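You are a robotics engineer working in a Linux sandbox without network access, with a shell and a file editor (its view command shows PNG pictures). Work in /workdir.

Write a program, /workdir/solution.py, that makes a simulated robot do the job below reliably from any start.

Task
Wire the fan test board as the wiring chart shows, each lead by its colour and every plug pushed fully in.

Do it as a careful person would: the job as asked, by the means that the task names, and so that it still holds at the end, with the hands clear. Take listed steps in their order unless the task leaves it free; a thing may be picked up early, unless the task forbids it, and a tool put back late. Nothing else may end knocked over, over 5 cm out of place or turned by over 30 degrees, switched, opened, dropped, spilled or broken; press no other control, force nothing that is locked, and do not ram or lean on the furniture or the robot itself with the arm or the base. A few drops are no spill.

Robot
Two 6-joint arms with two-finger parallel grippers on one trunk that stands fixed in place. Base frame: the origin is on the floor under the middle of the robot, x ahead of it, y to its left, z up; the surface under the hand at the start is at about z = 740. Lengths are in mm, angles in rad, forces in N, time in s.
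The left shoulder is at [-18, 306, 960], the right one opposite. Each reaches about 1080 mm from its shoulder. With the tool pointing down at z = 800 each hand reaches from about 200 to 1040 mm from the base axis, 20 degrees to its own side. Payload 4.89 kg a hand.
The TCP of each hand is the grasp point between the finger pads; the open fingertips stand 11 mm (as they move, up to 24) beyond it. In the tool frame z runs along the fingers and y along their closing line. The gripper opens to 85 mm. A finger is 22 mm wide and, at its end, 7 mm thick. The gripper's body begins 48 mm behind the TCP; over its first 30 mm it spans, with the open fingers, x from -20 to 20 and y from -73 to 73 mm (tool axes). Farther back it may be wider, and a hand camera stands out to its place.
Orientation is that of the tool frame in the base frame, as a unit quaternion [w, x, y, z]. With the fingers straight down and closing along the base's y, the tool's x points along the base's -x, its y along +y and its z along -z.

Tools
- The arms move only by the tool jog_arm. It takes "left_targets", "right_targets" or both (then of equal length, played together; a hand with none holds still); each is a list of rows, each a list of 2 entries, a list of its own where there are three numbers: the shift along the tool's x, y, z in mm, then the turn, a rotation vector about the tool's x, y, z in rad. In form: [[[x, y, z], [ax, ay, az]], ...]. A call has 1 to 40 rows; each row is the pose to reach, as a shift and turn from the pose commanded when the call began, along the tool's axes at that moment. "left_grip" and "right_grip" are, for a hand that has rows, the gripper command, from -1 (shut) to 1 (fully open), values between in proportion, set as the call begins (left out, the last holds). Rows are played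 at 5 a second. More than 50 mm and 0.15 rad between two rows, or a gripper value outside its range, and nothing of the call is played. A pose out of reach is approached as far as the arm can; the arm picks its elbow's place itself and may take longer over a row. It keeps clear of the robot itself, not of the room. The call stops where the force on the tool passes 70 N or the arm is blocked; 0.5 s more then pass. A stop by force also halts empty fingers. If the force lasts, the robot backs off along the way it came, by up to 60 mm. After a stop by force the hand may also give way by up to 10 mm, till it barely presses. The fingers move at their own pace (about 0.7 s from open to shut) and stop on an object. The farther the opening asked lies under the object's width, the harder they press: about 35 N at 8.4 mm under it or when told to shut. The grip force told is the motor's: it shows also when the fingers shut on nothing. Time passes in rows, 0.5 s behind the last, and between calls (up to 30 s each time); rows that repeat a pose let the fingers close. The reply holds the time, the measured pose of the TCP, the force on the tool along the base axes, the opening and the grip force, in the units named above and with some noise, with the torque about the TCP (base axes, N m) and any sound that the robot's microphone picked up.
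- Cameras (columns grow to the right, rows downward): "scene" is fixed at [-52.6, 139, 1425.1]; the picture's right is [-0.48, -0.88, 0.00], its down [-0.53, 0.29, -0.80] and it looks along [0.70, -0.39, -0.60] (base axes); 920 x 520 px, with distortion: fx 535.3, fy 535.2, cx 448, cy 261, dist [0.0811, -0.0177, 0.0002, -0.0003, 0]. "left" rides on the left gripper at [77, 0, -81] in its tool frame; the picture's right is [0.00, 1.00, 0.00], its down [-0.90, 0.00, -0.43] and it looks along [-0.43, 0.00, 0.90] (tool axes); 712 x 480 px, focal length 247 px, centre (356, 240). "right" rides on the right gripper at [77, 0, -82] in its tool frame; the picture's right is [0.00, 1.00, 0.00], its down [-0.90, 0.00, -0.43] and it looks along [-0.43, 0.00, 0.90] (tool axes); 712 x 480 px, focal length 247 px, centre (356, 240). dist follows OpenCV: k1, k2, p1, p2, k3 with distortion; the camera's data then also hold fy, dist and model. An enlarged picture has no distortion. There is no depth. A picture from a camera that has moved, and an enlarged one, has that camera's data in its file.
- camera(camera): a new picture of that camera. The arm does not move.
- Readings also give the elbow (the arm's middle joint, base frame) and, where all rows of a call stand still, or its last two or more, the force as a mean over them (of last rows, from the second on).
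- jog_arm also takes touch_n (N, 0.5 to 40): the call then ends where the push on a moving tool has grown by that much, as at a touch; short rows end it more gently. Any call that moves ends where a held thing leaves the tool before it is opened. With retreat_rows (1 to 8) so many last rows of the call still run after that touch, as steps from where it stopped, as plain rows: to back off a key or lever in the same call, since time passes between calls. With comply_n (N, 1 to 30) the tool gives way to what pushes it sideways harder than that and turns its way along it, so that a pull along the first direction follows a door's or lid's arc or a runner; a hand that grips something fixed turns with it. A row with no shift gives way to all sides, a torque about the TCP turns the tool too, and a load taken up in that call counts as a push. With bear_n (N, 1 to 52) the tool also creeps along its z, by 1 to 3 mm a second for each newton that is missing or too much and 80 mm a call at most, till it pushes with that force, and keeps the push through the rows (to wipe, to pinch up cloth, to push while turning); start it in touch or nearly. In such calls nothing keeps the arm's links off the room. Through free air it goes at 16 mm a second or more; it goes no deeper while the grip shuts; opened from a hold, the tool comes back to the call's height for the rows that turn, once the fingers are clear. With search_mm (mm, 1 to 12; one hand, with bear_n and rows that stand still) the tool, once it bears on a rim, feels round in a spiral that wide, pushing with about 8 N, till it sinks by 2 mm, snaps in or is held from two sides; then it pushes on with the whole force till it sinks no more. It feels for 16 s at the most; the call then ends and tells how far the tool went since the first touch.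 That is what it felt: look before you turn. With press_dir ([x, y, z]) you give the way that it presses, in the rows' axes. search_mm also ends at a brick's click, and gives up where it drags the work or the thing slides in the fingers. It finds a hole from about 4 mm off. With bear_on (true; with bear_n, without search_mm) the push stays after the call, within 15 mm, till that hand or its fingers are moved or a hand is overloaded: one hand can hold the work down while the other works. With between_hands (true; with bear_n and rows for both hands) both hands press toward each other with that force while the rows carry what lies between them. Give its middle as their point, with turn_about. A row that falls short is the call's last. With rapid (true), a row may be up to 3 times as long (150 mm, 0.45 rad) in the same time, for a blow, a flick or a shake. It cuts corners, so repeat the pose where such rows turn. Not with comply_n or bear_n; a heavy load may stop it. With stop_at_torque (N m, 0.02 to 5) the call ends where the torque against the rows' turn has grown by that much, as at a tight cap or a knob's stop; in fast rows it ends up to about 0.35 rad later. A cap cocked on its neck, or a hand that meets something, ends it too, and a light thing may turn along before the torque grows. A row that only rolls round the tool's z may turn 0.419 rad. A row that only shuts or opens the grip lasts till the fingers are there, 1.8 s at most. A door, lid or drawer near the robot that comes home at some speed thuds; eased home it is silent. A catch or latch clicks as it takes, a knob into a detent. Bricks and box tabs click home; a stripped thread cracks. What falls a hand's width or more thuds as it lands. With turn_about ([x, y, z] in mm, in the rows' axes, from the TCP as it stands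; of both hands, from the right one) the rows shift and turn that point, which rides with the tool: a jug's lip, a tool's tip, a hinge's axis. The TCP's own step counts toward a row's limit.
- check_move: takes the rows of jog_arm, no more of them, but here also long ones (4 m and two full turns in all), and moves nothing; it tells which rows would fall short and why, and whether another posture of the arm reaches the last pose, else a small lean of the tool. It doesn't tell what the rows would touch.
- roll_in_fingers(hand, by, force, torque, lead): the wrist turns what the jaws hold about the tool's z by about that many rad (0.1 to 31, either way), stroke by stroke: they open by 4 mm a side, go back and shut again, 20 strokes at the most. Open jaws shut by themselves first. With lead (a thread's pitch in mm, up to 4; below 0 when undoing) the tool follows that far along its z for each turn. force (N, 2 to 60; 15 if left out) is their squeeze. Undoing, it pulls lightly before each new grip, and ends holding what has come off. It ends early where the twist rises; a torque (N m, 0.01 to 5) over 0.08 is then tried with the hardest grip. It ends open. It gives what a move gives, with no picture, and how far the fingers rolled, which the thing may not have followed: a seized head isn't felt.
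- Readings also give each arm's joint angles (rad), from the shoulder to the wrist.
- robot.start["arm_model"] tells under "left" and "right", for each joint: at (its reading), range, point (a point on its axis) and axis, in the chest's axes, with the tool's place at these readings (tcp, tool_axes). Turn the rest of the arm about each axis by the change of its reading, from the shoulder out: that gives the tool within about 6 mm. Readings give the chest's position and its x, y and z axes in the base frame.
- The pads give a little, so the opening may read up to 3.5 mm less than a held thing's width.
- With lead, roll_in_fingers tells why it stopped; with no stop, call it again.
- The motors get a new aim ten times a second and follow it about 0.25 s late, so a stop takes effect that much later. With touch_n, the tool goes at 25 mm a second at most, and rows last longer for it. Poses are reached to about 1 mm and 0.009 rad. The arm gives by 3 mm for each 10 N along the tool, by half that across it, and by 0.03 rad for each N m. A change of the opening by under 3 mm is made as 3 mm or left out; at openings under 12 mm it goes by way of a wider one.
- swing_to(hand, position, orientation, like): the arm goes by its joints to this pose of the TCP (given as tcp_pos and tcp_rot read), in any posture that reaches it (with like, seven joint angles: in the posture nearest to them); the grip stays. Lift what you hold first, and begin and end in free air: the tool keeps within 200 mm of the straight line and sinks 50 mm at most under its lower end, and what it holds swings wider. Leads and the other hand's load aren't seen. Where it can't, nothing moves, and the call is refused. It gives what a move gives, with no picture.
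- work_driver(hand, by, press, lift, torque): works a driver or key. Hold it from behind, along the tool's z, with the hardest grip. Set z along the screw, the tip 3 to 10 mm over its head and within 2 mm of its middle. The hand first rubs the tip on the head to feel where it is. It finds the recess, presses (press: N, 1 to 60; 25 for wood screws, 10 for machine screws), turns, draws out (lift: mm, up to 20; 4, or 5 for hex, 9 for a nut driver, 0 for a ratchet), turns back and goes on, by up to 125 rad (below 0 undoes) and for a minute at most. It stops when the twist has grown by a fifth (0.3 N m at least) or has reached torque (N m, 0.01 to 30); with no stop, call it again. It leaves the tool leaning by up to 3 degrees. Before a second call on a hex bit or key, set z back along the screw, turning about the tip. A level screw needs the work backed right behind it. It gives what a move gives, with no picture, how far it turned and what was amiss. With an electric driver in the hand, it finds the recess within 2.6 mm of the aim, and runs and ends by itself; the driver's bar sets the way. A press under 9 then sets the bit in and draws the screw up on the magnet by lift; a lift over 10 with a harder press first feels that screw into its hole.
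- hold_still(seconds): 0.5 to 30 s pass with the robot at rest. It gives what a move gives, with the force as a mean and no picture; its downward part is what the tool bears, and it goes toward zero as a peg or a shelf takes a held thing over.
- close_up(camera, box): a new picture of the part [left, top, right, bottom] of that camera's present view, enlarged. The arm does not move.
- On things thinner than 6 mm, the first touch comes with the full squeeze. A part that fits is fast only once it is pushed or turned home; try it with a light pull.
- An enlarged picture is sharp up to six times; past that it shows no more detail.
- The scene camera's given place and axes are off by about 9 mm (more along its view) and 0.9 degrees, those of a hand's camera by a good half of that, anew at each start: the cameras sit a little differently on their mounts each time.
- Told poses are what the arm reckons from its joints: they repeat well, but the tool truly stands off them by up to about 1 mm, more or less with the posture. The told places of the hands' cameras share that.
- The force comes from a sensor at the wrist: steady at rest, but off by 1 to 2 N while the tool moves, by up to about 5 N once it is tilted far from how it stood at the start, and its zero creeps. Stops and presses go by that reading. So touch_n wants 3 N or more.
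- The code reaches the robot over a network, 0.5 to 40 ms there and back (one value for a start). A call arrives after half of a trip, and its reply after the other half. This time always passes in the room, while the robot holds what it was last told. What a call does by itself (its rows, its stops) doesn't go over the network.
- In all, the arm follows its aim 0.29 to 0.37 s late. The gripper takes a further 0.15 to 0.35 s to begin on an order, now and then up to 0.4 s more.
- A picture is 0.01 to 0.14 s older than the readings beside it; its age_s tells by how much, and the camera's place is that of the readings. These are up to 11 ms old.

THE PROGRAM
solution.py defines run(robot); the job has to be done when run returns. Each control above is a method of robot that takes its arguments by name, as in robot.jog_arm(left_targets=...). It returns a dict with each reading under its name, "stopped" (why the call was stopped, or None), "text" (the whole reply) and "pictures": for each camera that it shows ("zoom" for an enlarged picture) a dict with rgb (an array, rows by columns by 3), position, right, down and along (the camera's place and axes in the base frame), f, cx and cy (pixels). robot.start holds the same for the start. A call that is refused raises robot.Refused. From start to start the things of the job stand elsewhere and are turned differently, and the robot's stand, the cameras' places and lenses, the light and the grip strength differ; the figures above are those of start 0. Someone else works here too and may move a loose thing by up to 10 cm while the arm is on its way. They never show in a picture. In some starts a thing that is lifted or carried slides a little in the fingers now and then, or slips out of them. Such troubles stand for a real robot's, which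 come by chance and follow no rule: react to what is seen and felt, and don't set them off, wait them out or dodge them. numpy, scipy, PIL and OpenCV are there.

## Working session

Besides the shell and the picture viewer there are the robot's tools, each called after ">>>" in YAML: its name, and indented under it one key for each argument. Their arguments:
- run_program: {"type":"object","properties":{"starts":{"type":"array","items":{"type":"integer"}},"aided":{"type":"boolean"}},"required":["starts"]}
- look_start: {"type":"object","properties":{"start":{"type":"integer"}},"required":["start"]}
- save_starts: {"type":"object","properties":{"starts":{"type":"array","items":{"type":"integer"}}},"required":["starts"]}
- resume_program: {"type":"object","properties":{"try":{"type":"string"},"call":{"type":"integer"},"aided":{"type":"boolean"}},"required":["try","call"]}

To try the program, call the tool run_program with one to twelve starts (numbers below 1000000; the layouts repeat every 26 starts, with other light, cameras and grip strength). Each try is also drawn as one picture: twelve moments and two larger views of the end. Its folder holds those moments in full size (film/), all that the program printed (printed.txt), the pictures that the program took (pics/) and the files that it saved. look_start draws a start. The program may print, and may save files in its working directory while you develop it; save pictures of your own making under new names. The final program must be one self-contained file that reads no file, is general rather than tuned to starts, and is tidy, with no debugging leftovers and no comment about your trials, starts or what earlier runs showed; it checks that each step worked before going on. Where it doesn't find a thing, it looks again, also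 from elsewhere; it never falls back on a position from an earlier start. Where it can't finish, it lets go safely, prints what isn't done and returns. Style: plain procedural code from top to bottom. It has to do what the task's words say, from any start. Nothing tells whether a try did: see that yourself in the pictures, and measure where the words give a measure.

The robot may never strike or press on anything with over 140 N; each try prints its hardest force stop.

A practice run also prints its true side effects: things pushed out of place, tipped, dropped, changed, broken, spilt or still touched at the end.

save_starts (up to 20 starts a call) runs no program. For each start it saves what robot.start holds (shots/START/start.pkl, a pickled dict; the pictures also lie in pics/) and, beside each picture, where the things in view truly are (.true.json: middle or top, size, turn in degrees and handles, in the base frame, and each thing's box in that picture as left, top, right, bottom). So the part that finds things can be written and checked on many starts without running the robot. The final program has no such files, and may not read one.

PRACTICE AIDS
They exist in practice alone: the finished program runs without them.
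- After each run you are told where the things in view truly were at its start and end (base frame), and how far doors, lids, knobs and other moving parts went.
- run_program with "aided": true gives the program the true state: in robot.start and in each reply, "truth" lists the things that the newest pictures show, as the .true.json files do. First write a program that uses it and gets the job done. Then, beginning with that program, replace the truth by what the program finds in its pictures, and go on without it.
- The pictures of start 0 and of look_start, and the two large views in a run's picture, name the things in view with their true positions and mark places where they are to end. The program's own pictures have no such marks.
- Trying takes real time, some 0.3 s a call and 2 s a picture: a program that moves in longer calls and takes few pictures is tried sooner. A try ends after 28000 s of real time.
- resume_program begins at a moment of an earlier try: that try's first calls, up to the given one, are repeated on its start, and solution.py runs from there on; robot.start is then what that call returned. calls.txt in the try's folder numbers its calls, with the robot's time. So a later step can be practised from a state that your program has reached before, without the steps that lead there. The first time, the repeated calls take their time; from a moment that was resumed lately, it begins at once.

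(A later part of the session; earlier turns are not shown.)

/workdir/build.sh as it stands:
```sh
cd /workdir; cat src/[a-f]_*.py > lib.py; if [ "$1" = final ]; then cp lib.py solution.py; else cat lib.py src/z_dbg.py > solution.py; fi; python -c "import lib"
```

```bash
cd /workdir && sh build.sh && python unused.py; awk 'length>109 {print FILENAME": "FNR}' src/[a-f]*.py; grep -c guess_board solution.py
```

```text
unused run
src/e_act.py: 517
src/e_act.py: 545
2
```

>>> run_program:
  starts: [71,259,379,202,118,73,74,75,76,79,81,82]

```text
start 71: the program ran to its end; ended at 921 s after 417 calls; force stops 0; side effects: none; picture: runs/039_start71/film.png
truly, at the start (base frame, mm): brown test lead middle [800.0, -97.0, 743.0]; brown test plug middle [830.0, -214.0, 746.0], turned -177.0 degrees; brown test plug middle [782.0, -217.0, 746.0], turned -177.0 degrees; blue test lead middle [445.0, -78.0, 743.0]; blue test plug middle [492.0, -189.0, 746.0], turned -168.0 degrees; blue test plug middle [445.0, -199.0, 746.0], turned -168.0 degrees; white test lead middle [998.0, -177.0, 743.0]; white test plug middle [1071.0, -274.0, 746.0], turned -154.0 degrees; white test plug middle [1027.0, -294.0, 746.0], turned -157.0 degrees; yellow test lead middle [700.0, -158.0, 743.0]; yellow test plug middle [747.0, -269.0, 746.0], turned -169.0 degrees; yellow test plug middle [700.0, -279.0, 746.0], turned -169.0 degrees; red test lead middle [911.0, -108.0, 756.0]; red test plug middle [896.0, -222.0, 746.0], turned 47.0 degrees; red test plug middle [871.0, -220.0, 746.0], turned 7.0 degrees; green test lead middle [608.0, -119.0, 743.0]
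truly, at the end (base frame, mm): brown test lead middle [788.0, -201.0, 765.0]; brown test plug middle [832.0, -313.0, 792.0], turned -180.0 degrees; brown test plug middle [776.0, -314.0, 792.0], turned -180.0 degrees; blue test lead middle [715.0, -198.0, 767.0]; blue test plug middle [742.0, -314.0, 792.0], turned -180.0 degrees; blue test plug middle [686.0, -312.0, 792.0], turned 180.0 degrees; white test lead middle [759.0, -254.0, 787.0]; white test plug middle [934.0, -314.0, 792.0], turned -179.0 degrees; white test plug middle [584.0, -313.0, 792.0], turned 178.0 degrees; yellow test lead middle [763.0, -226.0, 771.0]; yellow test plug middle [900.0, -313.0, 792.0], turned -179.0 degrees; yellow test plug middle [618.0, -313.0, 792.0], turned 179.0 degrees; red test lead middle [759.0, -208.0, 775.0]; red test plug middle [866.0, -314.0, 792.0], turned -180.0 degrees; red test plug middle [652.0, -313.0, 792.0], turned 180.0 degrees; green test lead middle [488.0, -201.0, 768.0]
All 14 plugs are seated.

start 259: the program ran to its end; ended at 725 s after 348 calls; force stops 0; side effects: none; picture: runs/039_start259/film.png
truly, at the start (base frame, mm): brown test lead middle [762.0, -14.0, 743.0]; brown test plug middle [775.0, -135.0, 746.0], turned 180.0 degrees; brown test plug middle [736.0, -129.0, 746.0], turned 171.0 degrees; blue test lead middle [408.0, -51.0, 743.0]; blue test plug middle [490.0, -140.0, 746.0], turned -149.0 degrees; blue test plug middle [449.0, -165.0, 746.0], turned -149.0 degrees; white test lead middle [1040.0, -164.0, 743.0]; white test plug middle [1033.0, -285.0, 746.0], turned 165.0 degrees; white test plug middle [987.0, -272.0, 746.0], turned 165.0 degrees; yellow test lead middle [715.0, -94.0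, 743.0]; yellow test plug middle [723.0, -216.0, 746.0], turned 147.0 degrees; yellow test plug middle [683.0, -189.0, 746.0], turned 147.0 degrees; red test lead middle [861.0, -103.0, 743.0]; red test plug middle [949.0, -186.0, 746.0], turned -145.0 degrees; red test plug middle [910.0, -213.0, 746.0], turned -145.0 degrees; green test lead middle [589.0, -76.0, 743.0]
truly, at the end (base frame, mm): brown test lead middle [797.0, -149.0, 765.0]; brown test plug middle [832.0, -263.0, 792.0], turned -180.0 degrees; brown test plug middle [776.0, -263.0, 792.0], turned -180.0 degrees; blue test lead middle [715.0, -148.0, 767.0]; blue test plug middle [742.0, -263.0, 792.0], turned 180.0 degrees; blue test plug middle [686.0, -263.0, 792.0], turned -180.0 degrees; white test lead middle [759.0, -205.0, 790.0]; white test plug middle [933.0, -262.0, 792.0], turned -178.0 degrees; white test plug middle [584.0, -263.0, 792.0], turned 179.0 degrees; yellow test lead middle [752.0, -180.0, 775.0]; yellow test plug middle [900.0, -263.0, 792.0], turned -180.0 degrees; yellow test plug middle [618.0, -263.0, 792.0], turned 179.0 degrees; red test lead middle [755.0, -158.0, 772.0]; red test plug middle [866.0, -262.0, 792.0], turned -180.0 degrees; red test plug middle [652.0, -263.0, 792.0], turned 180.0 degrees; green test lead middle [487.0, -149.0, 771.0]
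All 14 plugs are seated.

start 379: the program ran to its end; ended at 682 s after 315 calls; force stops 0; side effects: none; picture: runs/039_start379/film.png
truly, at the start (base frame, mm): brown test lead middle [740.0, -10.0, 745.0]; brown test plug middle [811.0, -110.0, 746.0], turned -156.0 degrees; brown test plug middle [767.0, -126.0, 746.0], turned -156.0 degrees; blue test lead middle [478.0, -22.0, 743.0]; blue test plug middle [481.0, -143.0, 746.0], turned 170.0 degrees; blue test plug middle [433.0, -134.0, 746.0], turned 170.0 degrees; white test lead middle [1001.0, -73.0, 743.0]; white test plug middle [1006.0, -194.0, 746.0], turned 171.0 degrees; white test plug middle [959.0, -186.0, 746.0], turned 171.0 degrees; yellow test lead middle [742.0, -59.0, 743.0]; yellow test plug middle [693.0, -171.0, 746.0], turned 144.0 degrees; yellow test plug middle [655.0, -141.0, 746.0], turned 150.0 degrees; red test lead middle [852.0, -25.0, 743.0]; red test plug middle [931.0, -117.0, 746.0], turned -148.0 degrees; red test plug middle [889.0, -140.0, 746.0], turned -151.0 degrees; green test lead middle [588.0, -44.0, 743.0]
truly, at the end (base frame, mm): brown test lead middle [794.0, -150.0, 765.0]; brown test plug middle [832.0, -263.0, 792.0], turned -180.0 degrees; brown test plug middle [776.0, -263.0, 792.0], turned -180.0 degrees; blue test lead middle [716.0, -148.0, 767.0]; blue test plug middle [742.0, -263.0, 792.0], turned 180.0 degrees; blue test plug middle [686.0, -263.0, 792.0], turned 180.0 degrees; white test lead middle [759.0, -204.0, 788.0]; white test plug middle [934.0, -263.0, 792.0], turned -179.0 degrees; white test plug middle [584.0, -263.0, 792.0], turned 180.0 degrees; yellow test lead middle [760.0, -174.0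, 773.0]; yellow test plug middle [900.0, -263.0, 792.0], turned -179.0 degrees; yellow test plug middle [618.0, -262.0, 792.0], turned 179.0 degrees; red test lead middle [759.0, -158.0, 777.0]; red test plug middle [866.0, -263.0, 792.0], turned -180.0 degrees; red test plug middle [652.0, -263.0, 792.0], turned 180.0 degrees; green test lead middle [487.0, -149.0, 771.0]
All 14 plugs are seated.

start 202: the program ran to its end; ended at 708 s after 347 calls; force stops 0; side effects: none; picture: runs/039_start202/film.png
truly, at the start (base frame, mm): brown test lead middle [682.0, 610.0, 743.0]; brown test plug middle [759.0, 521.0, 746.0], turned -149.0 degrees; brown test plug middle [722.0, 493.0, 746.0], turned -152.0 degrees; blue test lead middle [481.0, 398.0, 745.0]; blue test plug middle [530.0, 286.0, 746.0], turned -161.0 degrees; blue test plug middle [494.0, 282.0, 746.0], turned -162.0 degrees; white test lead middle [817.0, 830.0, 743.0]; white test plug middle [855.0, 716.0, 746.0], turned -173.0 degrees; white test plug middle [808.0, 710.0, 746.0], turned -173.0 degrees; yellow test lead middle [567.0, 492.0, 743.0]; yellow test plug middle [681.0, 452.0, 746.0], turned -121.0 degrees; yellow test plug middle [656.0, 410.0, 746.0], turned -121.0 degrees; red test lead middle [762.0, 642.0, 744.0]; red test plug middle [874.0, 601.0, 746.0], turned -120.0 degrees; red test plug middle [851.0, 558.0, 746.0], turned -122.0 degrees; green test lead middle [518.0, 365.0, 743.0]
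truly, at the end (base frame, mm): brown test lead middle [743.0, 533.0, 766.0]; brown test plug middle [845.0, 473.0, 792.0], turned -135.0 degrees; brown test plug middle [805.0, 434.0, 792.0], turned -135.0 degrees; blue test lead middle [666.0, 452.0, 766.0]; blue test plug middle [781.0, 410.0, 792.0], turned -134.0 degrees; blue test plug middle [742.0, 369.0, 792.0], turned -134.0 degrees; white test lead middle [754.0, 462.0, 790.0]; white test plug middle [917.0, 545.0, 792.0], turned -134.0 degrees; white test plug middle [670.0, 298.0, 792.0], turned -136.0 degrees; yellow test lead middle [732.0, 480.0, 767.0]; yellow test plug middle [893.0, 521.0, 792.0], turned -134.0 degrees; yellow test plug middle [694.0, 322.0, 792.0], turned -136.0 degrees; red test lead middle [719.0, 495.0, 772.0]; red test plug middle [869.0, 497.0, 792.0], turned -135.0 degrees; red test plug middle [718.0, 346.0, 792.0], turned -135.0 degrees; green test lead middle [518.0, 305.0, 770.0]
All 14 plugs are seated.

start 118: the program ran to its end; ended at 645 s after 308 calls; force stops 0; side effects: none; picture: runs/039_start118/film.png
truly, at the start (base frame, mm): brown test lead middle [671.0, 382.0, 743.0]; brown test plug middle [772.0, 315.0, 746.0], turned -135.0 degrees; brown test plug middle [739.0, 281.0, 746.0], turned -135.0 degrees; blue test lead middle [421.0, 232.0, 743.0]; blue test plug middle [538.0, 198.0, 746.0], turned -118.0 degrees; blue test plug middle [515.0, 156.0, 746.0], turned -118.0 degrees; white test lead middle [935.0, 503.0, 743.0]; white test plug middle [989.0, 395.0, 746.0], turned -165.0 degrees; white test plug middle [943.0, 382.0, 746.0], turned -165.0 degrees; yellow test lead middle [617.0, 277.0, 743.0]; yellow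 test plug middle [711.0, 202.0, 746.0], turned -140.0 degrees; yellow test plug middle [674.0, 171.0, 746.0], turned -140.0 degrees; red test lead middle [792.0, 495.0, 743.0]; red test plug middle [843.0, 385.0, 746.0], turned -167.0 degrees; red test plug middle [796.0, 374.0, 746.0], turned -167.0 degrees; green test lead middle [505.0, 129.0, 744.0]
truly, at the end (base frame, mm): brown test lead middle [738.0, 314.0, 765.0]; brown test plug middle [845.0, 261.0, 792.0], turned -135.0 degrees; brown test plug middle [806.0, 221.0, 792.0], turned -135.0 degrees; blue test lead middle [661.0, 211.0, 770.0]; blue test plug middle [782.0, 197.0, 792.0], turned -135.0 degrees; blue test plug middle [742.0, 157.0, 792.0], turned -134.0 degrees; white test lead middle [753.0, 249.0, 791.0]; white test plug middle [917.0, 333.0, 792.0], turned -134.0 degrees; white test plug middle [670.0, 85.0, 792.0], turned -135.0 degrees; yellow test lead middle [730.0, 273.0, 774.0]; yellow test plug middle [893.0, 309.0, 792.0], turned -134.0 degrees; yellow test plug middle [693.0, 110.0, 792.0], turned -136.0 degrees; red test lead middle [718.0, 283.0, 773.0]; red test plug middle [868.0, 286.0, 792.0], turned -135.0 degrees; red test plug middle [718.0, 134.0, 792.0], turned -135.0 degrees; green test lead middle [563.0, 114.0, 768.0]
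All 14 plugs are seated.

start 73: the program ran to its end; ended at 757 s after 335 calls; force stops 0; side effects: none; picture: runs/039_start73/film.png
truly, at the start (base frame, mm): brown test lead middle [860.0, -121.0, 744.0]; brown test plug middle [843.0, -240.0, 746.0], turned 159.0 degrees; brown test plug middle [798.0, -223.0, 746.0], turned 159.0 degrees; blue test lead middle [577.0, -154.0, 743.0]; blue test plug middle [564.0, -275.0, 746.0], turned 162.0 degrees; blue test plug middle [518.0, -259.0, 746.0], turned 166.0 degrees; white test lead middle [993.0, -18.0, 743.0]; white test plug middle [1035.0, -132.0, 746.0], turned -171.0 degrees; white test plug middle [988.0, -139.0, 746.0], turned -171.0 degrees; yellow test lead middle [731.0, -68.0, 743.0]; yellow test plug middle [757.0, -186.0, 746.0], turned -179.0 degrees; yellow test plug middle [709.0, -186.0, 746.0], turned -179.0 degrees; red test lead middle [882.0, -6.0, 742.0]; red test plug middle [883.0, -127.0, 746.0], turned 169.0 degrees; red test plug middle [836.0, -118.0, 746.0], turned 169.0 degrees; green test lead middle [575.0, -102.0, 745.0]
truly, at the end (base frame, mm): brown test lead middle [843.0, -202.0, 764.0]; brown test plug middle [882.0, -314.0, 792.0], turned -180.0 degrees; brown test plug middle [826.0, -314.0, 792.0], turned -180.0 degrees; blue test lead middle [763.0, -198.0, 768.0]; blue test plug middle [792.0, -314.0, 792.0], turned -180.0 degrees; blue test plug middle [736.0, -314.0, 792.0], turned -180.0 degrees; white test lead middle [809.0, -255.0, 790.0]; white test plug middle [984.0, -313.0, 792.0], turned -179.0 degrees; white test plug middle [634.0, -312.0, 792.0], turned 178.0 degrees; yellow test lead middle [809.0, -224.0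, 772.0]; yellow test plug middle [950.0, -313.0, 792.0], turned -179.0 degrees; yellow test plug middle [668.0, -312.0, 792.0], turned 179.0 degrees; red test lead middle [817.0, -211.0, 768.0]; red test plug middle [916.0, -314.0, 792.0], turned -180.0 degrees; red test plug middle [702.0, -314.0, 792.0], turned 180.0 degrees; green test lead middle [548.0, -202.0, 771.0]
All 14 plugs are seated.

start 74: the program ran to its end; ended at 844 s after 408 calls; force stops 0; side effects: none; picture: runs/039_start74/film.png
truly, at the start (base frame, mm): brown test lead middle [850.0, -100.0, 744.0]; brown test plug middle [804.0, -213.0, 746.0], turned 146.0 degrees; brown test plug middle [765.0, -186.0, 746.0], turned 148.0 degrees; blue test lead middle [470.0, -124.0, 743.0]; blue test plug middle [493.0, -242.0, 746.0], turned 180.0 degrees; blue test plug middle [445.0, -242.0, 746.0], turned 180.0 degrees; white test lead middle [992.0, -46.0, 743.0]; white test plug middle [1011.0, -165.0, 746.0], turned 178.0 degrees; white test plug middle [963.0, -163.0, 746.0], turned 178.0 degrees; yellow test lead middle [730.0, -167.0, 743.0]; yellow test plug middle [781.0, -279.0, 746.0], turned 169.0 degrees; yellow test plug middle [734.0, -270.0, 746.0], turned 169.0 degrees; red test lead middle [893.0, -78.0, 743.0]; red test plug middle [905.0, -198.0, 746.0], turned 173.0 degrees; red test plug middle [856.0, -193.0, 746.0], turned 174.0 degrees; green test lead middle [580.0, -83.0, 743.0]
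truly, at the end (base frame, mm): brown test lead middle [810.0, -218.0, 772.0]; brown test plug middle [832.0, -313.0, 792.0], turned 180.0 degrees; brown test plug middle [776.0, -313.0, 792.0], turned -180.0 degrees; blue test lead middle [708.0, -204.0, 761.0]; blue test plug middle [742.0, -313.0, 792.0], turned 180.0 degrees; blue test plug middle [686.0, -313.0, 792.0], turned -180.0 degrees; white test lead middle [759.0, -255.0, 792.0]; white test plug middle [934.0, -314.0, 792.0], turned -179.0 degrees; white test plug middle [584.0, -314.0, 792.0], turned 179.0 degrees; yellow test lead middle [753.0, -228.0, 776.0]; yellow test plug middle [900.0, -314.0, 792.0], turned -179.0 degrees; yellow test plug middle [618.0, -313.0, 792.0], turned 179.0 degrees; red test lead middle [754.0, -213.0, 767.0]; red test plug middle [866.0, -313.0, 792.0], turned -180.0 degrees; red test plug middle [652.0, -313.0, 792.0], turned 180.0 degrees; green test lead middle [487.0, -199.0, 771.0]
All 14 plugs are seated.

start 75: the program ran to its end; ended at 820 s after 411 calls; force stops 1, the hardest at 70 N; side effects: none; picture: runs/039_start75/film.png
truly, at the start (base frame, mm): brown test lead middle [738.0, -83.0, 744.0]; brown test plug middle [819.0, -178.0, 746.0], turned -148.0 degrees; brown test plug middle [779.0, -192.0, 746.0], turned -146.0 degrees; blue test lead middle [470.0, -103.0, 743.0]; blue test plug middle [517.0, -215.0, 746.0], turned -169.0 degrees; blue test plug middle [470.0, -224.0, 746.0], turned -169.0 degrees; white test lead middle [945.0, -91.0, 743.0]; white test plug middle [986.0, -204.0, 746.0], turned -172.0 degrees; white test plug middle [939.0, -211.0, 746.0], turned -172.0 degrees; yellow test lead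 middle [698.0, -108.0, 757.0]; yellow test plug middle [719.0, -227.0, 746.0], turned 153.0 degrees; yellow test plug middle [676.0, -221.0, 746.0], turned 167.0 degrees; red test lead middle [826.0, -129.0, 743.0]; red test plug middle [881.0, -242.0, 746.0], turned -163.0 degrees; red test plug middle [830.0, -245.0, 746.0], turned -162.0 degrees; green test lead middle [624.0, -125.0, 743.0]
truly, at the end (base frame, mm): brown test lead middle [819.0, -203.0, 768.0]; brown test plug middle [832.0, -313.0, 792.0], turned 180.0 degrees; brown test plug middle [776.0, -313.0, 792.0], turned -180.0 degrees; blue test lead middle [723.0, -199.0, 766.0]; blue test plug middle [742.0, -313.0, 792.0], turned 180.0 degrees; blue test plug middle [686.0, -312.0, 792.0], turned 180.0 degrees; white test lead middle [760.0, -255.0, 791.0]; white test plug middle [934.0, -313.0, 792.0], turned -179.0 degrees; white test plug middle [584.0, -313.0, 792.0], turned 179.0 degrees; yellow test lead middle [759.0, -226.0, 770.0]; yellow test plug middle [900.0, -313.0, 792.0], turned -179.0 degrees; yellow test plug middle [618.0, -313.0, 792.0], turned 179.0 degrees; red test lead middle [759.0, -210.0, 772.0]; red test plug middle [866.0, -313.0, 792.0], turned -179.0 degrees; red test plug middle [652.0, -313.0, 792.0], turned 180.0 degrees; green test lead middle [487.0, -200.0, 771.0]
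All 14 plugs are seated.

start 76: the program ran to its end; ended at 842 s after 400 calls; force stops 0; side effects: none; picture: runs/039_start76/film.png
truly, at the start (base frame, mm): brown test lead middle [751.0, -1.0, 744.0]; brown test plug middle [781.0, -118.0, 746.0], turned -176.0 degrees; brown test plug middle [733.0, -122.0, 746.0], turned -179.0 degrees; blue test lead middle [492.0, -17.0, 743.0]; blue test plug middle [520.0, -135.0, 746.0], turned -178.0 degrees; blue test plug middle [472.0, -136.0, 746.0], turned -178.0 degrees; white test lead middle [936.0, -27.0, 743.0]; white test plug middle [1012.0, -121.0, 746.0], turned -152.0 degrees; white test plug middle [970.0, -143.0, 746.0], turned -152.0 degrees; yellow test lead middle [741.0, -58.0, 745.0]; yellow test plug middle [757.0, -188.0, 746.0], turned -178.0 degrees; yellow test plug middle [720.0, -161.0, 746.0], turned -174.0 degrees; red test lead middle [812.0, -54.0, 743.0]; red test plug middle [885.0, -149.0, 746.0], turned -153.0 degrees; red test plug middle [843.0, -171.0, 746.0], turned -154.0 degrees; green test lead middle [656.0, -99.0, 743.0]
truly, at the end (base frame, mm): brown test lead middle [791.0, -179.0, 782.0]; brown test plug middle [832.0, -263.0, 792.0], turned -180.0 degrees; brown test plug middle [776.0, -263.0, 792.0], turned 180.0 degrees; blue test lead middle [707.0, -149.0, 766.0]; blue test plug middle [742.0, -263.0, 792.0], turned -180.0 degrees; blue test plug middle [686.0, -263.0, 792.0], turned -180.0 degrees; white test lead middle [760.0, -205.0, 794.0]; white test plug middle [934.0, -263.0, 792.0], turned -179.0 degrees; white test plug middle [585.0, -263.0, 792.0], turned 178.0 degrees; yellow test lead middle [758.0, -174.0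, 773.0]; yellow test plug middle [900.0, -263.0, 792.0], turned -179.0 degrees; yellow test plug middle [618.0, -263.0, 792.0], turned 179.0 degrees; red test lead middle [770.0, -164.0, 776.0]; red test plug middle [866.0, -263.0, 792.0], turned -180.0 degrees; red test plug middle [652.0, -263.0, 792.0], turned -11.0 degrees; green test lead middle [487.0, -149.0, 770.0]
All 14 plugs are seated.

start 79: the program ran to its end; ended at 649 s after 312 calls; force stops 0; side effects: none; picture: runs/039_start79/film.png
truly, at the start (base frame, mm): brown test lead middle [689.0, 360.0, 743.0]; brown test plug middle [789.0, 291.0, 746.0], turned -136.0 degrees; brown test plug middle [754.0, 258.0, 746.0], turned -136.0 degrees; blue test lead middle [498.0, 166.0, 744.0]; blue test plug middle [580.0, 76.0, 746.0], turned -145.0 degrees; blue test plug middle [539.0, 54.0, 746.0], turned -150.0 degrees; white test lead middle [902.0, 411.0, 743.0]; white test plug middle [1023.0, 414.0, 746.0], turned -100.0 degrees; white test plug middle [1014.0, 367.0, 746.0], turned -100.0 degrees; yellow test lead middle [548.0, 323.0, 743.0]; yellow test plug middle [656.0, 268.0, 746.0], turned -128.0 degrees; yellow test plug middle [626.0, 231.0, 746.0], turned -128.0 degrees; red test lead middle [763.0, 495.0, 743.0]; red test plug middle [800.0, 379.0, 746.0], turned -174.0 degrees; red test plug middle [752.0, 374.0, 746.0], turned -174.0 degrees; green test lead middle [548.0, 187.0, 743.0]
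truly, at the end (base frame, mm): brown test lead middle [742.0, 317.0, 762.0]; brown test plug middle [844.0, 261.0, 792.0], turned -135.0 degrees; brown test plug middle [805.0, 221.0, 792.0], turned -135.0 degrees; blue test lead middle [671.0, 248.0, 768.0]; blue test plug middle [782.0, 197.0, 792.0], turned -135.0 degrees; blue test plug middle [742.0, 157.0, 792.0], turned -135.0 degrees; white test lead middle [754.0, 249.0, 790.0]; white test plug middle [917.0, 333.0, 792.0], turned -134.0 degrees; white test plug middle [670.0, 85.0, 792.0], turned -136.0 degrees; yellow test lead middle [731.0, 271.0, 771.0]; yellow test plug middle [893.0, 309.0, 792.0], turned -134.0 degrees; yellow test plug middle [694.0, 110.0, 792.0], turned -136.0 degrees; red test lead middle [721.0, 284.0, 769.0]; red test plug middle [869.0, 285.0, 792.0], turned -135.0 degrees; red test plug middle [717.0, 134.0, 792.0], turned -136.0 degrees; green test lead middle [529.0, 103.0, 767.0]
All 14 plugs are seated.

start 81: the program ran to its end; ended at 760 s after 357 calls; force stops 0; side effects: none; picture: runs/039_start81/film.png
truly, at the start (base frame, mm): brown test lead middle [781.0, -163.0, 743.0]; brown test plug middle [735.0, -276.0, 746.0], turned 148.0 degrees; brown test plug middle [697.0, -247.0, 746.0], turned 145.0 degrees; blue test lead middle [372.0, -146.0, 744.0]; blue test plug middle [460.0, -230.0, 746.0], turned -146.0 degrees; blue test plug middle [420.0, -257.0, 746.0], turned -146.0 degrees; white test lead middle [985.0, -198.0, 743.0]; white test plug middle [967.0, -317.0, 746.0], turned 160.0 degrees; white test plug middle [922.0, -301.0, 746.0], turned 160.0 degrees; yellow test lead middle [591.0, -125.0, 743.0]; yellow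 test plug middle [648.0, -236.0, 746.0], turned -168.0 degrees; yellow test plug middle [597.0, -241.0, 746.0], turned -159.0 degrees; red test lead middle [845.0, -115.0, 744.0]; red test plug middle [888.0, -229.0, 746.0], turned -173.0 degrees; red test plug middle [840.0, -235.0, 746.0], turned -171.0 degrees; green test lead middle [531.0, -154.0, 744.0]
truly, at the end (base frame, mm): brown test lead middle [753.0, -249.0, 765.0]; brown test plug middle [782.0, -363.0, 792.0], turned -180.0 degrees; brown test plug middle [726.0, -363.0, 792.0], turned 180.0 degrees; blue test lead middle [669.0, -248.0, 768.0]; blue test plug middle [692.0, -363.0, 792.0], turned -180.0 degrees; blue test plug middle [636.0, -363.0, 792.0], turned 180.0 degrees; white test lead middle [709.0, -307.0, 791.0]; white test plug middle [884.0, -363.0, 792.0], turned -180.0 degrees; white test plug middle [534.0, -363.0, 792.0], turned 179.0 degrees; yellow test lead middle [707.0, -275.0, 775.0]; yellow test plug middle [850.0, -363.0, 792.0], turned -179.0 degrees; yellow test plug middle [568.0, -363.0, 792.0], turned 180.0 degrees; red test lead middle [709.0, -257.0, 774.0]; red test plug middle [816.0, -363.0, 792.0], turned -180.0 degrees; red test plug middle [602.0, -362.0, 792.0], turned 180.0 degrees; green test lead middle [443.0, -249.0, 773.0]
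All 14 plugs are seated.

start 82: the program ran to its end; ended at 728 s after 330 calls; force stops 0; side effects: none; picture: runs/039_start82/film.png
truly, at the start (base frame, mm): brown test lead middle [669.0, -151.0, 743.0]; brown test plug middle [739.0, -247.0, 746.0], turned -163.0 degrees; brown test plug middle [695.0, -270.0, 746.0], turned -153.0 degrees; blue test lead middle [393.0, -183.0, 743.0]; blue test plug middle [437.0, -296.0, 746.0], turned -170.0 degrees; blue test plug middle [390.0, -304.0, 746.0], turned -170.0 degrees; white test lead middle [994.0, -112.0, 743.0]; white test plug middle [987.0, -233.0, 746.0], turned 166.0 degrees; white test plug middle [945.0, -222.0, 746.0], turned 163.0 degrees; yellow test lead middle [643.0, -127.0, 746.0]; yellow test plug middle [635.0, -249.0, 746.0], turned 163.0 degrees; yellow test plug middle [586.0, -234.0, 746.0], turned 166.0 degrees; red test lead middle [897.0, -216.0, 743.0]; red test plug middle [851.0, -329.0, 746.0], turned 147.0 degrees; red test plug middle [812.0, -302.0, 746.0], turned 146.0 degrees; green test lead middle [586.0, -207.0, 743.0]
truly, at the end (base frame, mm): brown test lead middle [753.0, -248.0, 766.0]; brown test plug middle [782.0, -362.0, 792.0], turned -180.0 degrees; brown test plug middle [726.0, -363.0, 792.0], turned 180.0 degrees; blue test lead middle [661.0, -249.0, 766.0]; blue test plug middle [692.0, -363.0, 792.0], turned 180.0 degrees; blue test plug middle [636.0, -363.0, 792.0], turned 180.0 degrees; white test lead middle [709.0, -306.0, 790.0]; white test plug middle [884.0, -363.0, 792.0], turned -179.0 degrees; white test plug middle [534.0, -363.0, 792.0], turned 179.0 degrees; yellow test lead middle [707.0, -273.0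, 775.0]; yellow test plug middle [850.0, -363.0, 792.0], turned -179.0 degrees; yellow test plug middle [568.0, -363.0, 792.0], turned 179.0 degrees; red test lead middle [711.0, -260.0, 768.0]; red test plug middle [816.0, -362.0, 792.0], turned -180.0 degrees; red test plug middle [602.0, -363.0, 792.0], turned 180.0 degrees; green test lead middle [441.0, -251.0, 766.0]
All 14 plugs are seated.
```

```bash
cd /workdir && grep -l -E "leant|blocked|REFUSED|Traceback" runs/039*/log.txt; for r in runs/039*/; do echo $r $(grep -c "ARM" $r/log.txt) $(grep "ARM" $r/log.txt | cut -c1-50) fails $(grep -c FAILED $r/log.txt) lays $(grep -c " LAY " $r/log.txt) slips $(grep -c -E "left the|slipped|leaves" $r/log.txt) $(grep ROW $r/log.txt | tail -1| cut -c1-120); done; grep -n -E "70 N|passed|backed" runs/039_start75/log.txt | cut -c1-400
```

```text
runs/039_start118/ 1 23.0 ARM left True [925.6, 325.5, 739.8] [2.3, - fails 0 lays 0 slips 0 640.1 ROW w 48 [-1.6, -0.6, -0.1, -1.5, -1.7, -1.4, -0.9, 0.3, 1.4, -0.4, -0.6, -0.4, 1.4, 0.4]
runs/039_start202/ 1 21.9 ARM left True [926.0, 535.6, 740.3] [-0.9, fails 0 lays 1 slips 0 703.8 ROW w 53 [0.2, 0.7, 0.8, 0.1, 1.0, -0.0, -0.8, -0.8, -0.5, -0.5, -2.3, -1.9, -1.7, -2.1]
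runs/039_start259/ 1 25.4 ARM right True [932.6, -275.1, 740.5] [0.5, fails 0 lays 1 slips 0 720.8 ROW w 50 [0.6, -0.3, 1.1, -0.8, -0.3, -0.7, 0.0, 0.1, 0.3, 0.7, -0.5, 0.6, 0.1, -1.1]
runs/039_start379/ 1 25.6 ARM right True [934.3, -274.0, 740.7] [-3.0 fails 0 lays 0 slips 0 678.2 ROW w 48 [-0.7, -0.3, -0.2, -1.0, -0.6, -0.5, -0.8, -0.1, 1.4, -0.1, -3.1, -1.1, -0.0, -1.0]
runs/039_start71/ 1 25.8 ARM right True [934.6, -325.7, 741.3] [-1.2 fails 0 lays 6 slips 0 916.6 ROW w 66 [-0.6, -0.9, -0.7, -1.1, -1.4, -1.4, 0.3, -0.6, -0.1, -0.8, -2.2, -0.2, -0.5, -0.8]
runs/039_start73/ 1 26.6 ARM right True [984.9, -324.9, 740.4] [1.6, fails 0 lays 2 slips 0 753.1 ROW w 51 [-0.0, 1.0, 0.2, -0.5, -0.7, -0.9, -0.6, 0.1, 1.1, 1.1, -1.2, -0.7, 0.1, -1.4]
runs/039_start74/ 1 25.6 ARM right True [933.1, -323.0, 741.0] [-2.0 fails 0 lays 1 slips 1 840.2 ROW w 62 [-0.8, -0.7, -0.8, -1.7, -1.4, -1.0, 0.3, 0.0, 0.4, -0.2, -1.0, 0.7, -0.2, 0.5]
runs/039_start75/ 1 25.2 ARM right True [934.2, -323.8, 740.8] [1.2, fails 3 lays 2 slips 0 815.8 ROW w 63 [0.6, -0.1, 0.1, -0.7, -0.8, -1.1, 0.1, -0.1, -0.1, -0.2, -1.1, 0.7, -0.7, -1.0]
runs/039_start76/ 1 25.5 ARM right True [932.9, -274.5, 740.1] [-2.0 fails 1 lays 0 slips 0 838.0 ROW w 58 [0.3, 0.2, -0.1, -0.2, -1.0, -0.9, -0.4, 0.5, 0.5, 0.6, -0.4, -0.0, 0.4, -1.1]
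runs/039_start79/ 1 22.6 ARM left True [925.6, 324.4, 739.6] [-3.1, fails 0 lays 0 slips 0 644.4 ROW w 48 [-0.1, -0.1, -0.0, 1.1, 0.3, -1.4, -0.9, 0.5, 0.1, -0.2, -2.3, -2.2, -1.7, -2.1]
runs/039_start81/ 1 26.1 ARM right True [883.2, -375.2, 741.0] [-1.4 fails 0 lays 2 slips 0 756.3 ROW w 58 [-0.3, -0.1, 0.0, -1.0, -0.9, -0.3, -0.4, 1.3, 0.5, -0.1, -1.4, -0.9, -0.4, -1.0]
runs/039_start82/ 1 26.4 ARM right True [883.0, -374.6, 741.8] [0.9, fails 0 lays 0 slips 0 724.0 ROW w 48 [-1.2, 0.2, 1.2, 0.4, -0.7, -1.3, -0.5, -0.0, 0.7, 0.4, -1.3, -0.9, -0.7, -1.2]
18:  86.3    mv STOP {'opening': 24} at [74.2, -121.5, 33.1] to  F [0.7, 1.0, 0.5] op 24.5 stops so far: 1, the hardest at 70 N | stopped in row 1 (right hand): the force on the tool passed its limit at 70 N (the readings are from after the stop); the commanded pose is now the measured one
24: 105.2    mv ok {'touch_n': 3.5} at [98.6, -48.3, 27.2] to [97.8, -48.4, 27.1] F [0.5, 1.4, -0.9] op 24.8 stops so far: 1, the hardest at 70 N
25: 111.3    mv ok {'opening': 0} at [98.6, -48.3, 27.2] to  F [0.6, 1.7, -1.0] op 15.3 stops so far: 1, the hardest at 70 N
31: 134.3    mv STOP {'touch_n': 3.5} at [130.6, -174.2, 26.1] to [131.7, -174.8, 25.2] F [-0.1, -1.6, 0.7] op 18.0 stops so far: 1, the hardest at 70 N | stopped in row 8 (right hand): the force on the tool changed by as much as was asked; the commanded pose now lies on the row's line, as far along as the tool got
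32: 137.1    mv ok {'opening': 0} at [130.7, -174.1, 26.8] to  F [-0.7, -1.4, 0.1] op 2.7 stops so far: 1, the hardest at 70 N
33: 144.3    mv ok {'touch_n': 9.0} at [50.5, -228.2, 33.4] to [50.3, -228.9, 33.2] F [-0.2, -1.1, 0.3] op 2.7 stops so far: 1, the hardest at 70 N
34: 145.1    mv ok {'touch_n': 4} at [50.3, -228.1, 30.0] to [50.5, -228.2, 30.2] F [-0.1, -0.8, 0.5] op 2.7 stops so far: 1, the hardest at 70 N
40: 165.7    mv ok {'touch_n': 3.5} at [85.7, -81.5, 26.8] to [85.8, -82.3, 27.1] F [1.2, 0.8, -0.8] op 22.8 stops so far: 1, the hardest at 70 N
41: 167.5    mv ok {'opening': 0} at [86.7, -82.0, 27.0] to  F [0.7, 0.6, -0.5] op 11.9 stops so far: 1, the hardest at 70 N
42: 174.4    mv ok {'touch_n': 9.0} at [103.0, -43.8, 73.3] to [102.0, -44.3, 73.1] F [0.8, 0.7, -0.3] op 11.9 stops so far: 1, the hardest at 70 N
43: 176.1    mv STOP {'touch_n': 4} at [102.7, -34.9, 72.6] to [103.0, -17.8, 73.3] F [-0.8, 0.0, -2.2] op 11.9 stops so far: 1, the hardest at 70 N | stopped in row 6 (right hand): the force on the tool changed by as much as was asked; the commanded pose now lies on the row's line, as far along as the tool got
50: 204.2    mv ok {'touch_n': 3.5} at [205.0, -74.4, 27.0] to [205.3, -75.0, 27.1] F [0.1, -0.2, -0.8] op 22.8 stops so far: 1, the hardest at 70 N
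51: 206.2    mv ok {'opening': 0} at [205.3, -74.5, 27.0] to  F [0.6, 0.3, -0.2] op 11.9 stops so far: 1, the hardest at 70 N
52: 218.7    mv ok {'touch_n': 9.0} at [34.5, -46.5, 72.1] to [34.0, -46.9, 73.0] F [0.6, 1.0, -1.1] op 11.9 stops so far: 1, the hardest at 70 N
53: 220.4    mv STOP {'touch_n': 4} at [34.1, -37.2, 72.3] to [34.5, -20.5, 72.1] F [0.6, 0.5, 0.1] op 11.9 stops so far: 1, the hardest at 70 N | stopped in row 6 (right hand): the force on the tool changed by as much as was asked; the commanded pose now lies on the row's line, as far along as the tool got
60: 245.7    mv ok {'touch_n': 3.5} at [229.1, -98.1, 27.6] to [229.3, -98.0, 27.1] F [1.0, 0.6, -0.5] op 22.8 stops so far: 1, the hardest at 70 N
61: 247.7    mv ok {'opening': 0} at [229.1, -98.1, 27.7] to  F [1.1, 0.7, -0.5] op 11.9 stops so far: 1, the hardest at 70 N
62: 257.0    mv ok {'touch_n': 9.0} at [315.9, -47.2, 74.2] to [316.0, -47.4, 73.9] F [0.7, 1.1, -0.7] op 11.9 stops so far: 1, the hardest at 70 N
63: 258.7    mv STOP {'touch_n': 4} at [316.1, -36.2, 73.7] to [315.9, -21.2, 74.2] F [0.7, 1.2, -1.8] op 11.9 stops so far: 1, the hardest at 70 N | stopped in row 6 (right hand): the force on the tool changed by as much as was asked; the commanded pose now lies on the row's line, as far along as the tool got
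70: 283.0    mv ok {'touch_n': 3.5} at [419.4, -123.3, 27.0] to [420.1, -123.6, 27.1] F [1.9, 0.9, -0.5] op 22.8 stops so far: 1, the hardest at 70 N
71: 285.0    mv ok {'opening': 0} at [420.0, -124.1, 27.0] to  F [1.7, 0.9, -0.2] op 11.9 stops so far: 1, the hardest at 70 N
72: 300.1    mv ok {'touch_n': 9.0} at [191.2, -48.5, 72.7] to [192.0, -47.8, 72.9] F [1.4, 0.7, -0.5] op 11.9 stops so far: 1, the hardest at 70 N
73: 301.7    mv STOP {'touch_n': 4} at [191.7, -38.5, 72.7] to [191.2, -22.5, 72.7] F [1.1, 0.2, -0.8] op 11.9 stops so far: 1, the hardest at 70 N | stopped in row 6 (right hand): the force on the tool changed by as much as was asked; the commanded pose now lies on the row's line, as far along as the tool got
80: 327.1    mv ok {'touch_n': 3.5} at [439.1, -102.9, 27.5] to [439.5, -102.5, 27.1] F [0.9, -0.3, -1.0] op 22.8 stops so far: 1, the hardest at 70 N
81: 329.1    mv ok {'opening': 0} at [439.1, -102.8, 27.5] to  F [0.9, -0.4, -0.6] op 11.9 stops so far: 1, the hardest at 70 N
82: 342.5    mv ok {'touch_n': 9.0} at [247.5, -47.9, 73.3] to [248.0, -47.9, 73.5] F [1.2, 1.0, -1.2] op 11.9 stops so far: 1, the hardest at 70 N
83: 344.3    mv STOP {'touch_n': 4} at [247.8, -34.8, 73.1] to [247.5, -21.9, 73.3] F [0.7, 1.8, -0.9] op 11.9 stops so far: 1, the hardest at 70 N | stopped in row 7 (right hand): the force on the tool changed by as much as was asked; the commanded pose now lies on the row's line, as far along as the tool got
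90: 368.6    mv ok {'touch_n': 3.5} at [523.8, -174.1, 26.8] to [524.4, -174.4, 27.1] F [1.5, 0.1, -0.3] op 22.8 stops so far: 1, the hardest at 70 N
91: 370.4    mv ok {'opening': 0} at [523.8, -174.1, 26.9] to  F [0.8, 0.1, -0.6] op 11.9 stops so far: 1, the hardest at 70 N
92: 382.3    mv ok {'touch_n': 9.0} at [417.9, -46.0, 72.9] to [418.0, -46.8, 72.9] F [0.5, 1.0, -0.6] op 11.9 stops so far: 1, the hardest at 70 N
93: 383.9    mv STOP {'touch_n': 4} at [417.9, -35.3, 73.0] to [417.9, -20.0, 72.9] F [0.3, 1.1, -0.9] op 11.9 stops so far: 1, the hardest at 70 N | stopped in row 6 (right hand): the force on the tool changed by as much as was asked; the commanded pose now lies on the row's line, as far along as the tool got
100: 408.4    mv ok {'touch_n': 3.5} at [562.1, -120.1, 27.1] to [562.1, -120.0, 27.1] F [1.2, 0.1, -1.0] op 22.8 stops so far: 1, the hardest at 70 N
101: 410.4    mv ok {'opening': 0} at [562.2, -120.1, 27.1] to  F [1.1, 0.3, -1.5] op 11.9 stops so far: 1, the hardest at 70 N
102: 420.1    mv ok {'touch_n': 9.0} at [474.0, -47.3, 72.9] to [474.0, -47.4, 73.1] F [1.1, 1.0, -0.9] op 11.9 stops so far: 1, the hardest at 70 N
103: 422.0    mv STOP {'touch_n': 4} at [473.6, -34.9, 72.8] to [474.0, -21.3, 72.9] F [0.8, 1.9, -0.9] op 11.9 stops so far: 1, the hardest at 70 N | stopped in row 7 (right hand): the force on the tool changed by as much as was asked; the commanded pose now lies on the row's line, as far along as the tool got
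110: 445.4    mv ok {'touch_n': 3.5} at [360.0, -104.5, 26.9] to [359.9, -104.2, 27.1] F [1.2, 0.6, -0.4] op 22.8 stops so far: 1, the hardest at 70 N
111: 447.4    mv ok {'opening': 0} at [359.2, -104.0, 26.6] to  F [1.1, 0.7, -0.2] op 11.9 stops so far: 1, the hardest at 70 N
112: 459.0    mv ok {'touch_n': 9.0} at [508.0, -48.0, 71.4] to [508.0, -47.4, 72.4] F [1.0, 1.3, -0.6] op 11.9 stops so far: 1, the hardest at 70 N
113: 460.6    mv STOP {'touch_n': 4} at [507.7, -37.7, 71.7] to [508.0, -22.0, 71.4] F [0.9, 1.0, -1.1] op 11.9 stops so far: 1, the hardest at 70 N | stopped in row 6 (right hand): the force on the tool changed by as much as was asked; the commanded pose now lies on the row's line, as far along as the tool got
120: 483.7    mv ok {'touch_n': 3.5} at [330.8, -83.6, 27.2] to [331.3, -83.6, 27.1] F [1.4, 0.6, -0.1] op 22.8 stops so far: 1, the hardest at 70 N
121: 485.7    mv ok {'opening': 0} at [330.8, -83.6, 27.2] to  F [1.3, 0.7, 0.1] op 11.9 stops so far: 1, the hardest at 70 N
122: 494.3    mv ok {'touch_n': 9.0} at [383.5, -46.8, 72.8] to [384.0, -47.0, 73.2] F [1.1, 0.5, -0.4] op 11.9 stops so far: 1, the hardest at 70 N
123: 496.0    mv STOP {'touch_n': 4} at [383.3, -37.6, 73.0] to [383.5, -20.8, 72.8] F [1.3, 0.4, -0.8] op 11.9 stops so far: 1, the hardest at 70 N | stopped in row 6 (right hand): the force on the tool changed by as much as was asked; the commanded pose now lies on the row's line, as far along as the tool got
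131: 523.5    mv STOP {'touch_n': 3.5} at [68.4, -199.7, 26.0] to [68.6, -199.7, 25.2] F [-0.3, -1.3, 0.5] op 18.0 stops so far: 1, the hardest at 70 N | stopped in row 8 (right hand): the force on the tool changed by as much as was asked; the commanded pose now lies on the row's line, as far along as the tool got
132: 526.1    mv ok {'opening': 0} at [68.3, -199.8, 26.9] to  F [-0.1, -1.4, -0.4] op 2.0 stops so far: 1, the hardest at 70 N
133: 548.1    mv ok {'touch_n': 9.0} at [344.2, -234.3, 33.1] to [344.3, -235.0, 33.2] F [0.2, -1.4, 0.1] op 2.0 stops so far: 1, the hardest at 70 N
134: 548.9    mv ok {'touch_n': 4} at [344.5, -233.4, 30.5] to [344.2, -234.3, 30.2] F [-0.6, -1.1, 0.3] op 2.0 stops so far: 1, the hardest at 70 N
140: 568.1    mv ok {'touch_n': 3.5} at [331.0, -163.8, 27.4] to [330.6, -163.7, 27.1] F [1.1, 0.6, -0.5] op 22.8 stops so far: 1, the hardest at 70 N
141: 570.0    mv ok {'opening': 0} at [331.0, -163.8, 27.3] to  F [1.0, 0.6, -0.3] op 11.9 stops so far: 1, the hardest at 70 N
142: 580.6    mv ok {'touch_n': 9.0} at [282.5, -47.8, 74.1] to [282.0, -47.4, 73.5] F [0.6, 0.3, -0.3] op 11.9 stops so far: 1, the hardest at 70 N
143: 582.4    mv STOP {'touch_n': 4} at [282.0, -37.2, 73.8] to [282.5, -21.8, 74.1] F [-1.3, 2.4, -1.8] op 11.9 stops so far: 1, the hardest at 70 N | stopped in row 6 (right hand): the force on the tool changed by as much as was asked; the commanded pose now lies on the row's line, as far along as the tool got
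144: 592.4    mv ok {'opening': 0} at [283.5, -33.1, 76.2] to  F [-1.9, 1.3, -0.3] op 12.2 stops so far: 1, the hardest at 70 N
151: 616.6    mv STOP {'touch_n': 3.5} at [130.0, -160.1, 31.9] to [129.1, -159.9, 27.1] F [1.2, 2.8, 0.7] op 18.0 stops so far: 1, the hardest at 70 N | stopped in row 8 (right hand): the force on the tool changed by as much as was asked; the commanded pose now lies on the row's line, as far along as the tool got
157: 638.7    mv ok {'touch_n': 3.5} at [120.8, -159.2, 26.7] to [120.9, -159.3, 26.6] F [1.3, -0.1, 0.1] op 24.8 stops so far: 1, the hardest at 70 N
158: 640.7    mv ok {'opening': 0} at [120.8, -159.2, 26.6] to  F [1.2, -0.0, 0.2] op 11.9 stops so far: 1, the hardest at 70 N
159: 651.0    mv ok {'touch_n': 9.0} at [67.7, -41.0, 73.1] to [68.0, -41.3, 72.7] F [1.1, 0.6, -0.2] op 11.9 stops so far: 1, the hardest at 70 N
160: 652.6    mv STOP {'touch_n': 4} at [67.3, -32.0, 73.0] to [67.7, -15.0, 73.1] F [0.7, -1.0, -0.7] op 11.9 stops so far: 1, the hardest at 70 N | stopped in row 5 (right hand): the force on the tool changed by as much as was asked; the commanded pose now lies on the row's line, as far along as the tool got
161: 662.0    mv STOP {'bear_n': 12} at [67.3, -27.6, 71.1] to  F [1.0, -0.0, -0.4] op 11.9 the right tool went since the first touch: [1.3, -4.1, -2.6] | stops so far: 1, the hardest at 70 N | stopped in row 10 (right hand): it sank and bears again, or is held from two sides; the commanded pose is now the measured one
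162: 671.8    mv ok {'opening': 0} at [67.7, -26.3, 72.5] to  F [0.0, 0.4, -0.6] op 11.9 stops so far: 1, the hardest at 70 N
169: 700.1    mv ok {'touch_n': 3.5} at [1.0, -129.9, 31.2] to [1.4, -129.3, 31.0] F [1.0, 0.4, -0.3] op 22.8 stops so far: 1, the hardest at 70 N
170: 700.9    mv ok {'touch_n': 14} at [1.1, -130.1, 29.1] to [1.4, -129.3, 29.5] F [1.5, 0.9, -0.3] op 22.8 stops so far: 1, the hardest at 70 N
171: 702.9    mv ok {'opening': 0} at [1.1, -130.0, 30.3] to  F [1.3, 0.8, 2.4] op 11.9 stops so far: 1, the hardest at 70 N
172: 706.7    mv ok {'touch_n': 9.0} at [0.8, -130.4, 110.8] to [1.1, -130.0, 111.0] F [0.6, 0.9, -0.7] op 11.9 stops so far: 1, the hardest at 70 N
175: 719.4    mv ok {'touch_n': 9.0} at [270.9, -217.6, 112.6] to [271.2, -218.1, 111.9] F [0.4, 1.1, -0.5] op 11.9 stops so far: 1, the hardest at 70 N
176: 723.4    mv ok {'touch_n': 4} at [270.7, -217.2, 31.2] to [270.9, -217.6, 30.9] F [1.6, 0.5, -0.4] op 11.9 stops so far: 1, the hardest at 70 N
183: 746.9    mv ok {'touch_n': 3.5} at [270.5, -214.6, 27.1] to [270.5, -215.0, 27.1] F [0.9, 0.5, -0.5] op 22.8 stops so far: 1, the hardest at 70 N
184: 748.9    mv ok {'opening': 0} at [270.5, -214.6, 27.1] to  F [0.6, 0.3, -0.5] op 11.9 stops so far: 1, the hardest at 70 N
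185: 761.8    mv ok {'touch_n': 9.0} at [350.7, -47.1, 72.9] to [350.0, -47.2, 73.0] F [1.2, 1.2, -0.8] op 11.9 stops so far: 1, the hardest at 70 N
186: 763.5    mv STOP {'touch_n': 4} at [349.7, -36.6, 73.3] to [350.7, -21.1, 72.9] F [-0.7, 1.7, -1.1] op 11.9 stops so far: 1, the hardest at 70 N | stopped in row 6 (right hand): the force on the tool changed by as much as was asked; the commanded pose now lies on the row's line, as far along as the tool got
193: 788.9    mv STOP {'touch_n': 3.5} at [59.0, -166.6, 29.7] to [58.6, -166.2, 27.1] F [1.2, 0.5, 0.4] op 18.0 stops so far: 1, the hardest at 70 N | stopped in row 7 (right hand): the force on the tool changed by as much as was asked; the commanded pose now lies on the row's line, as far along as the tool got
194: 791.4    mv ok {'opening': 0} at [58.6, -167.0, 30.2] to  F [1.0, -0.1, 0.1] op 11.9 stops so far: 1, the hardest at 70 N
195: 802.1    mv ok {'touch_n': 9.0} at [3.5, -43.4, 75.1] to [3.6, -43.3, 75.7] F [1.6, 0.9, -1.6] op 11.9 stops so far: 1, the hardest at 70 N
196: 804.2    mv STOP {'touch_n': 4} at [3.9, -27.0, 74.7] to [3.5, -17.4, 75.1] F [1.9, 3.1, -1.0] op 11.9 stops so far: 1, the hardest at 70 N | stopped in row 8 (right hand): the force on the tool changed by as much as was asked; the commanded pose now lies on the row's line, as far along as the tool got
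```

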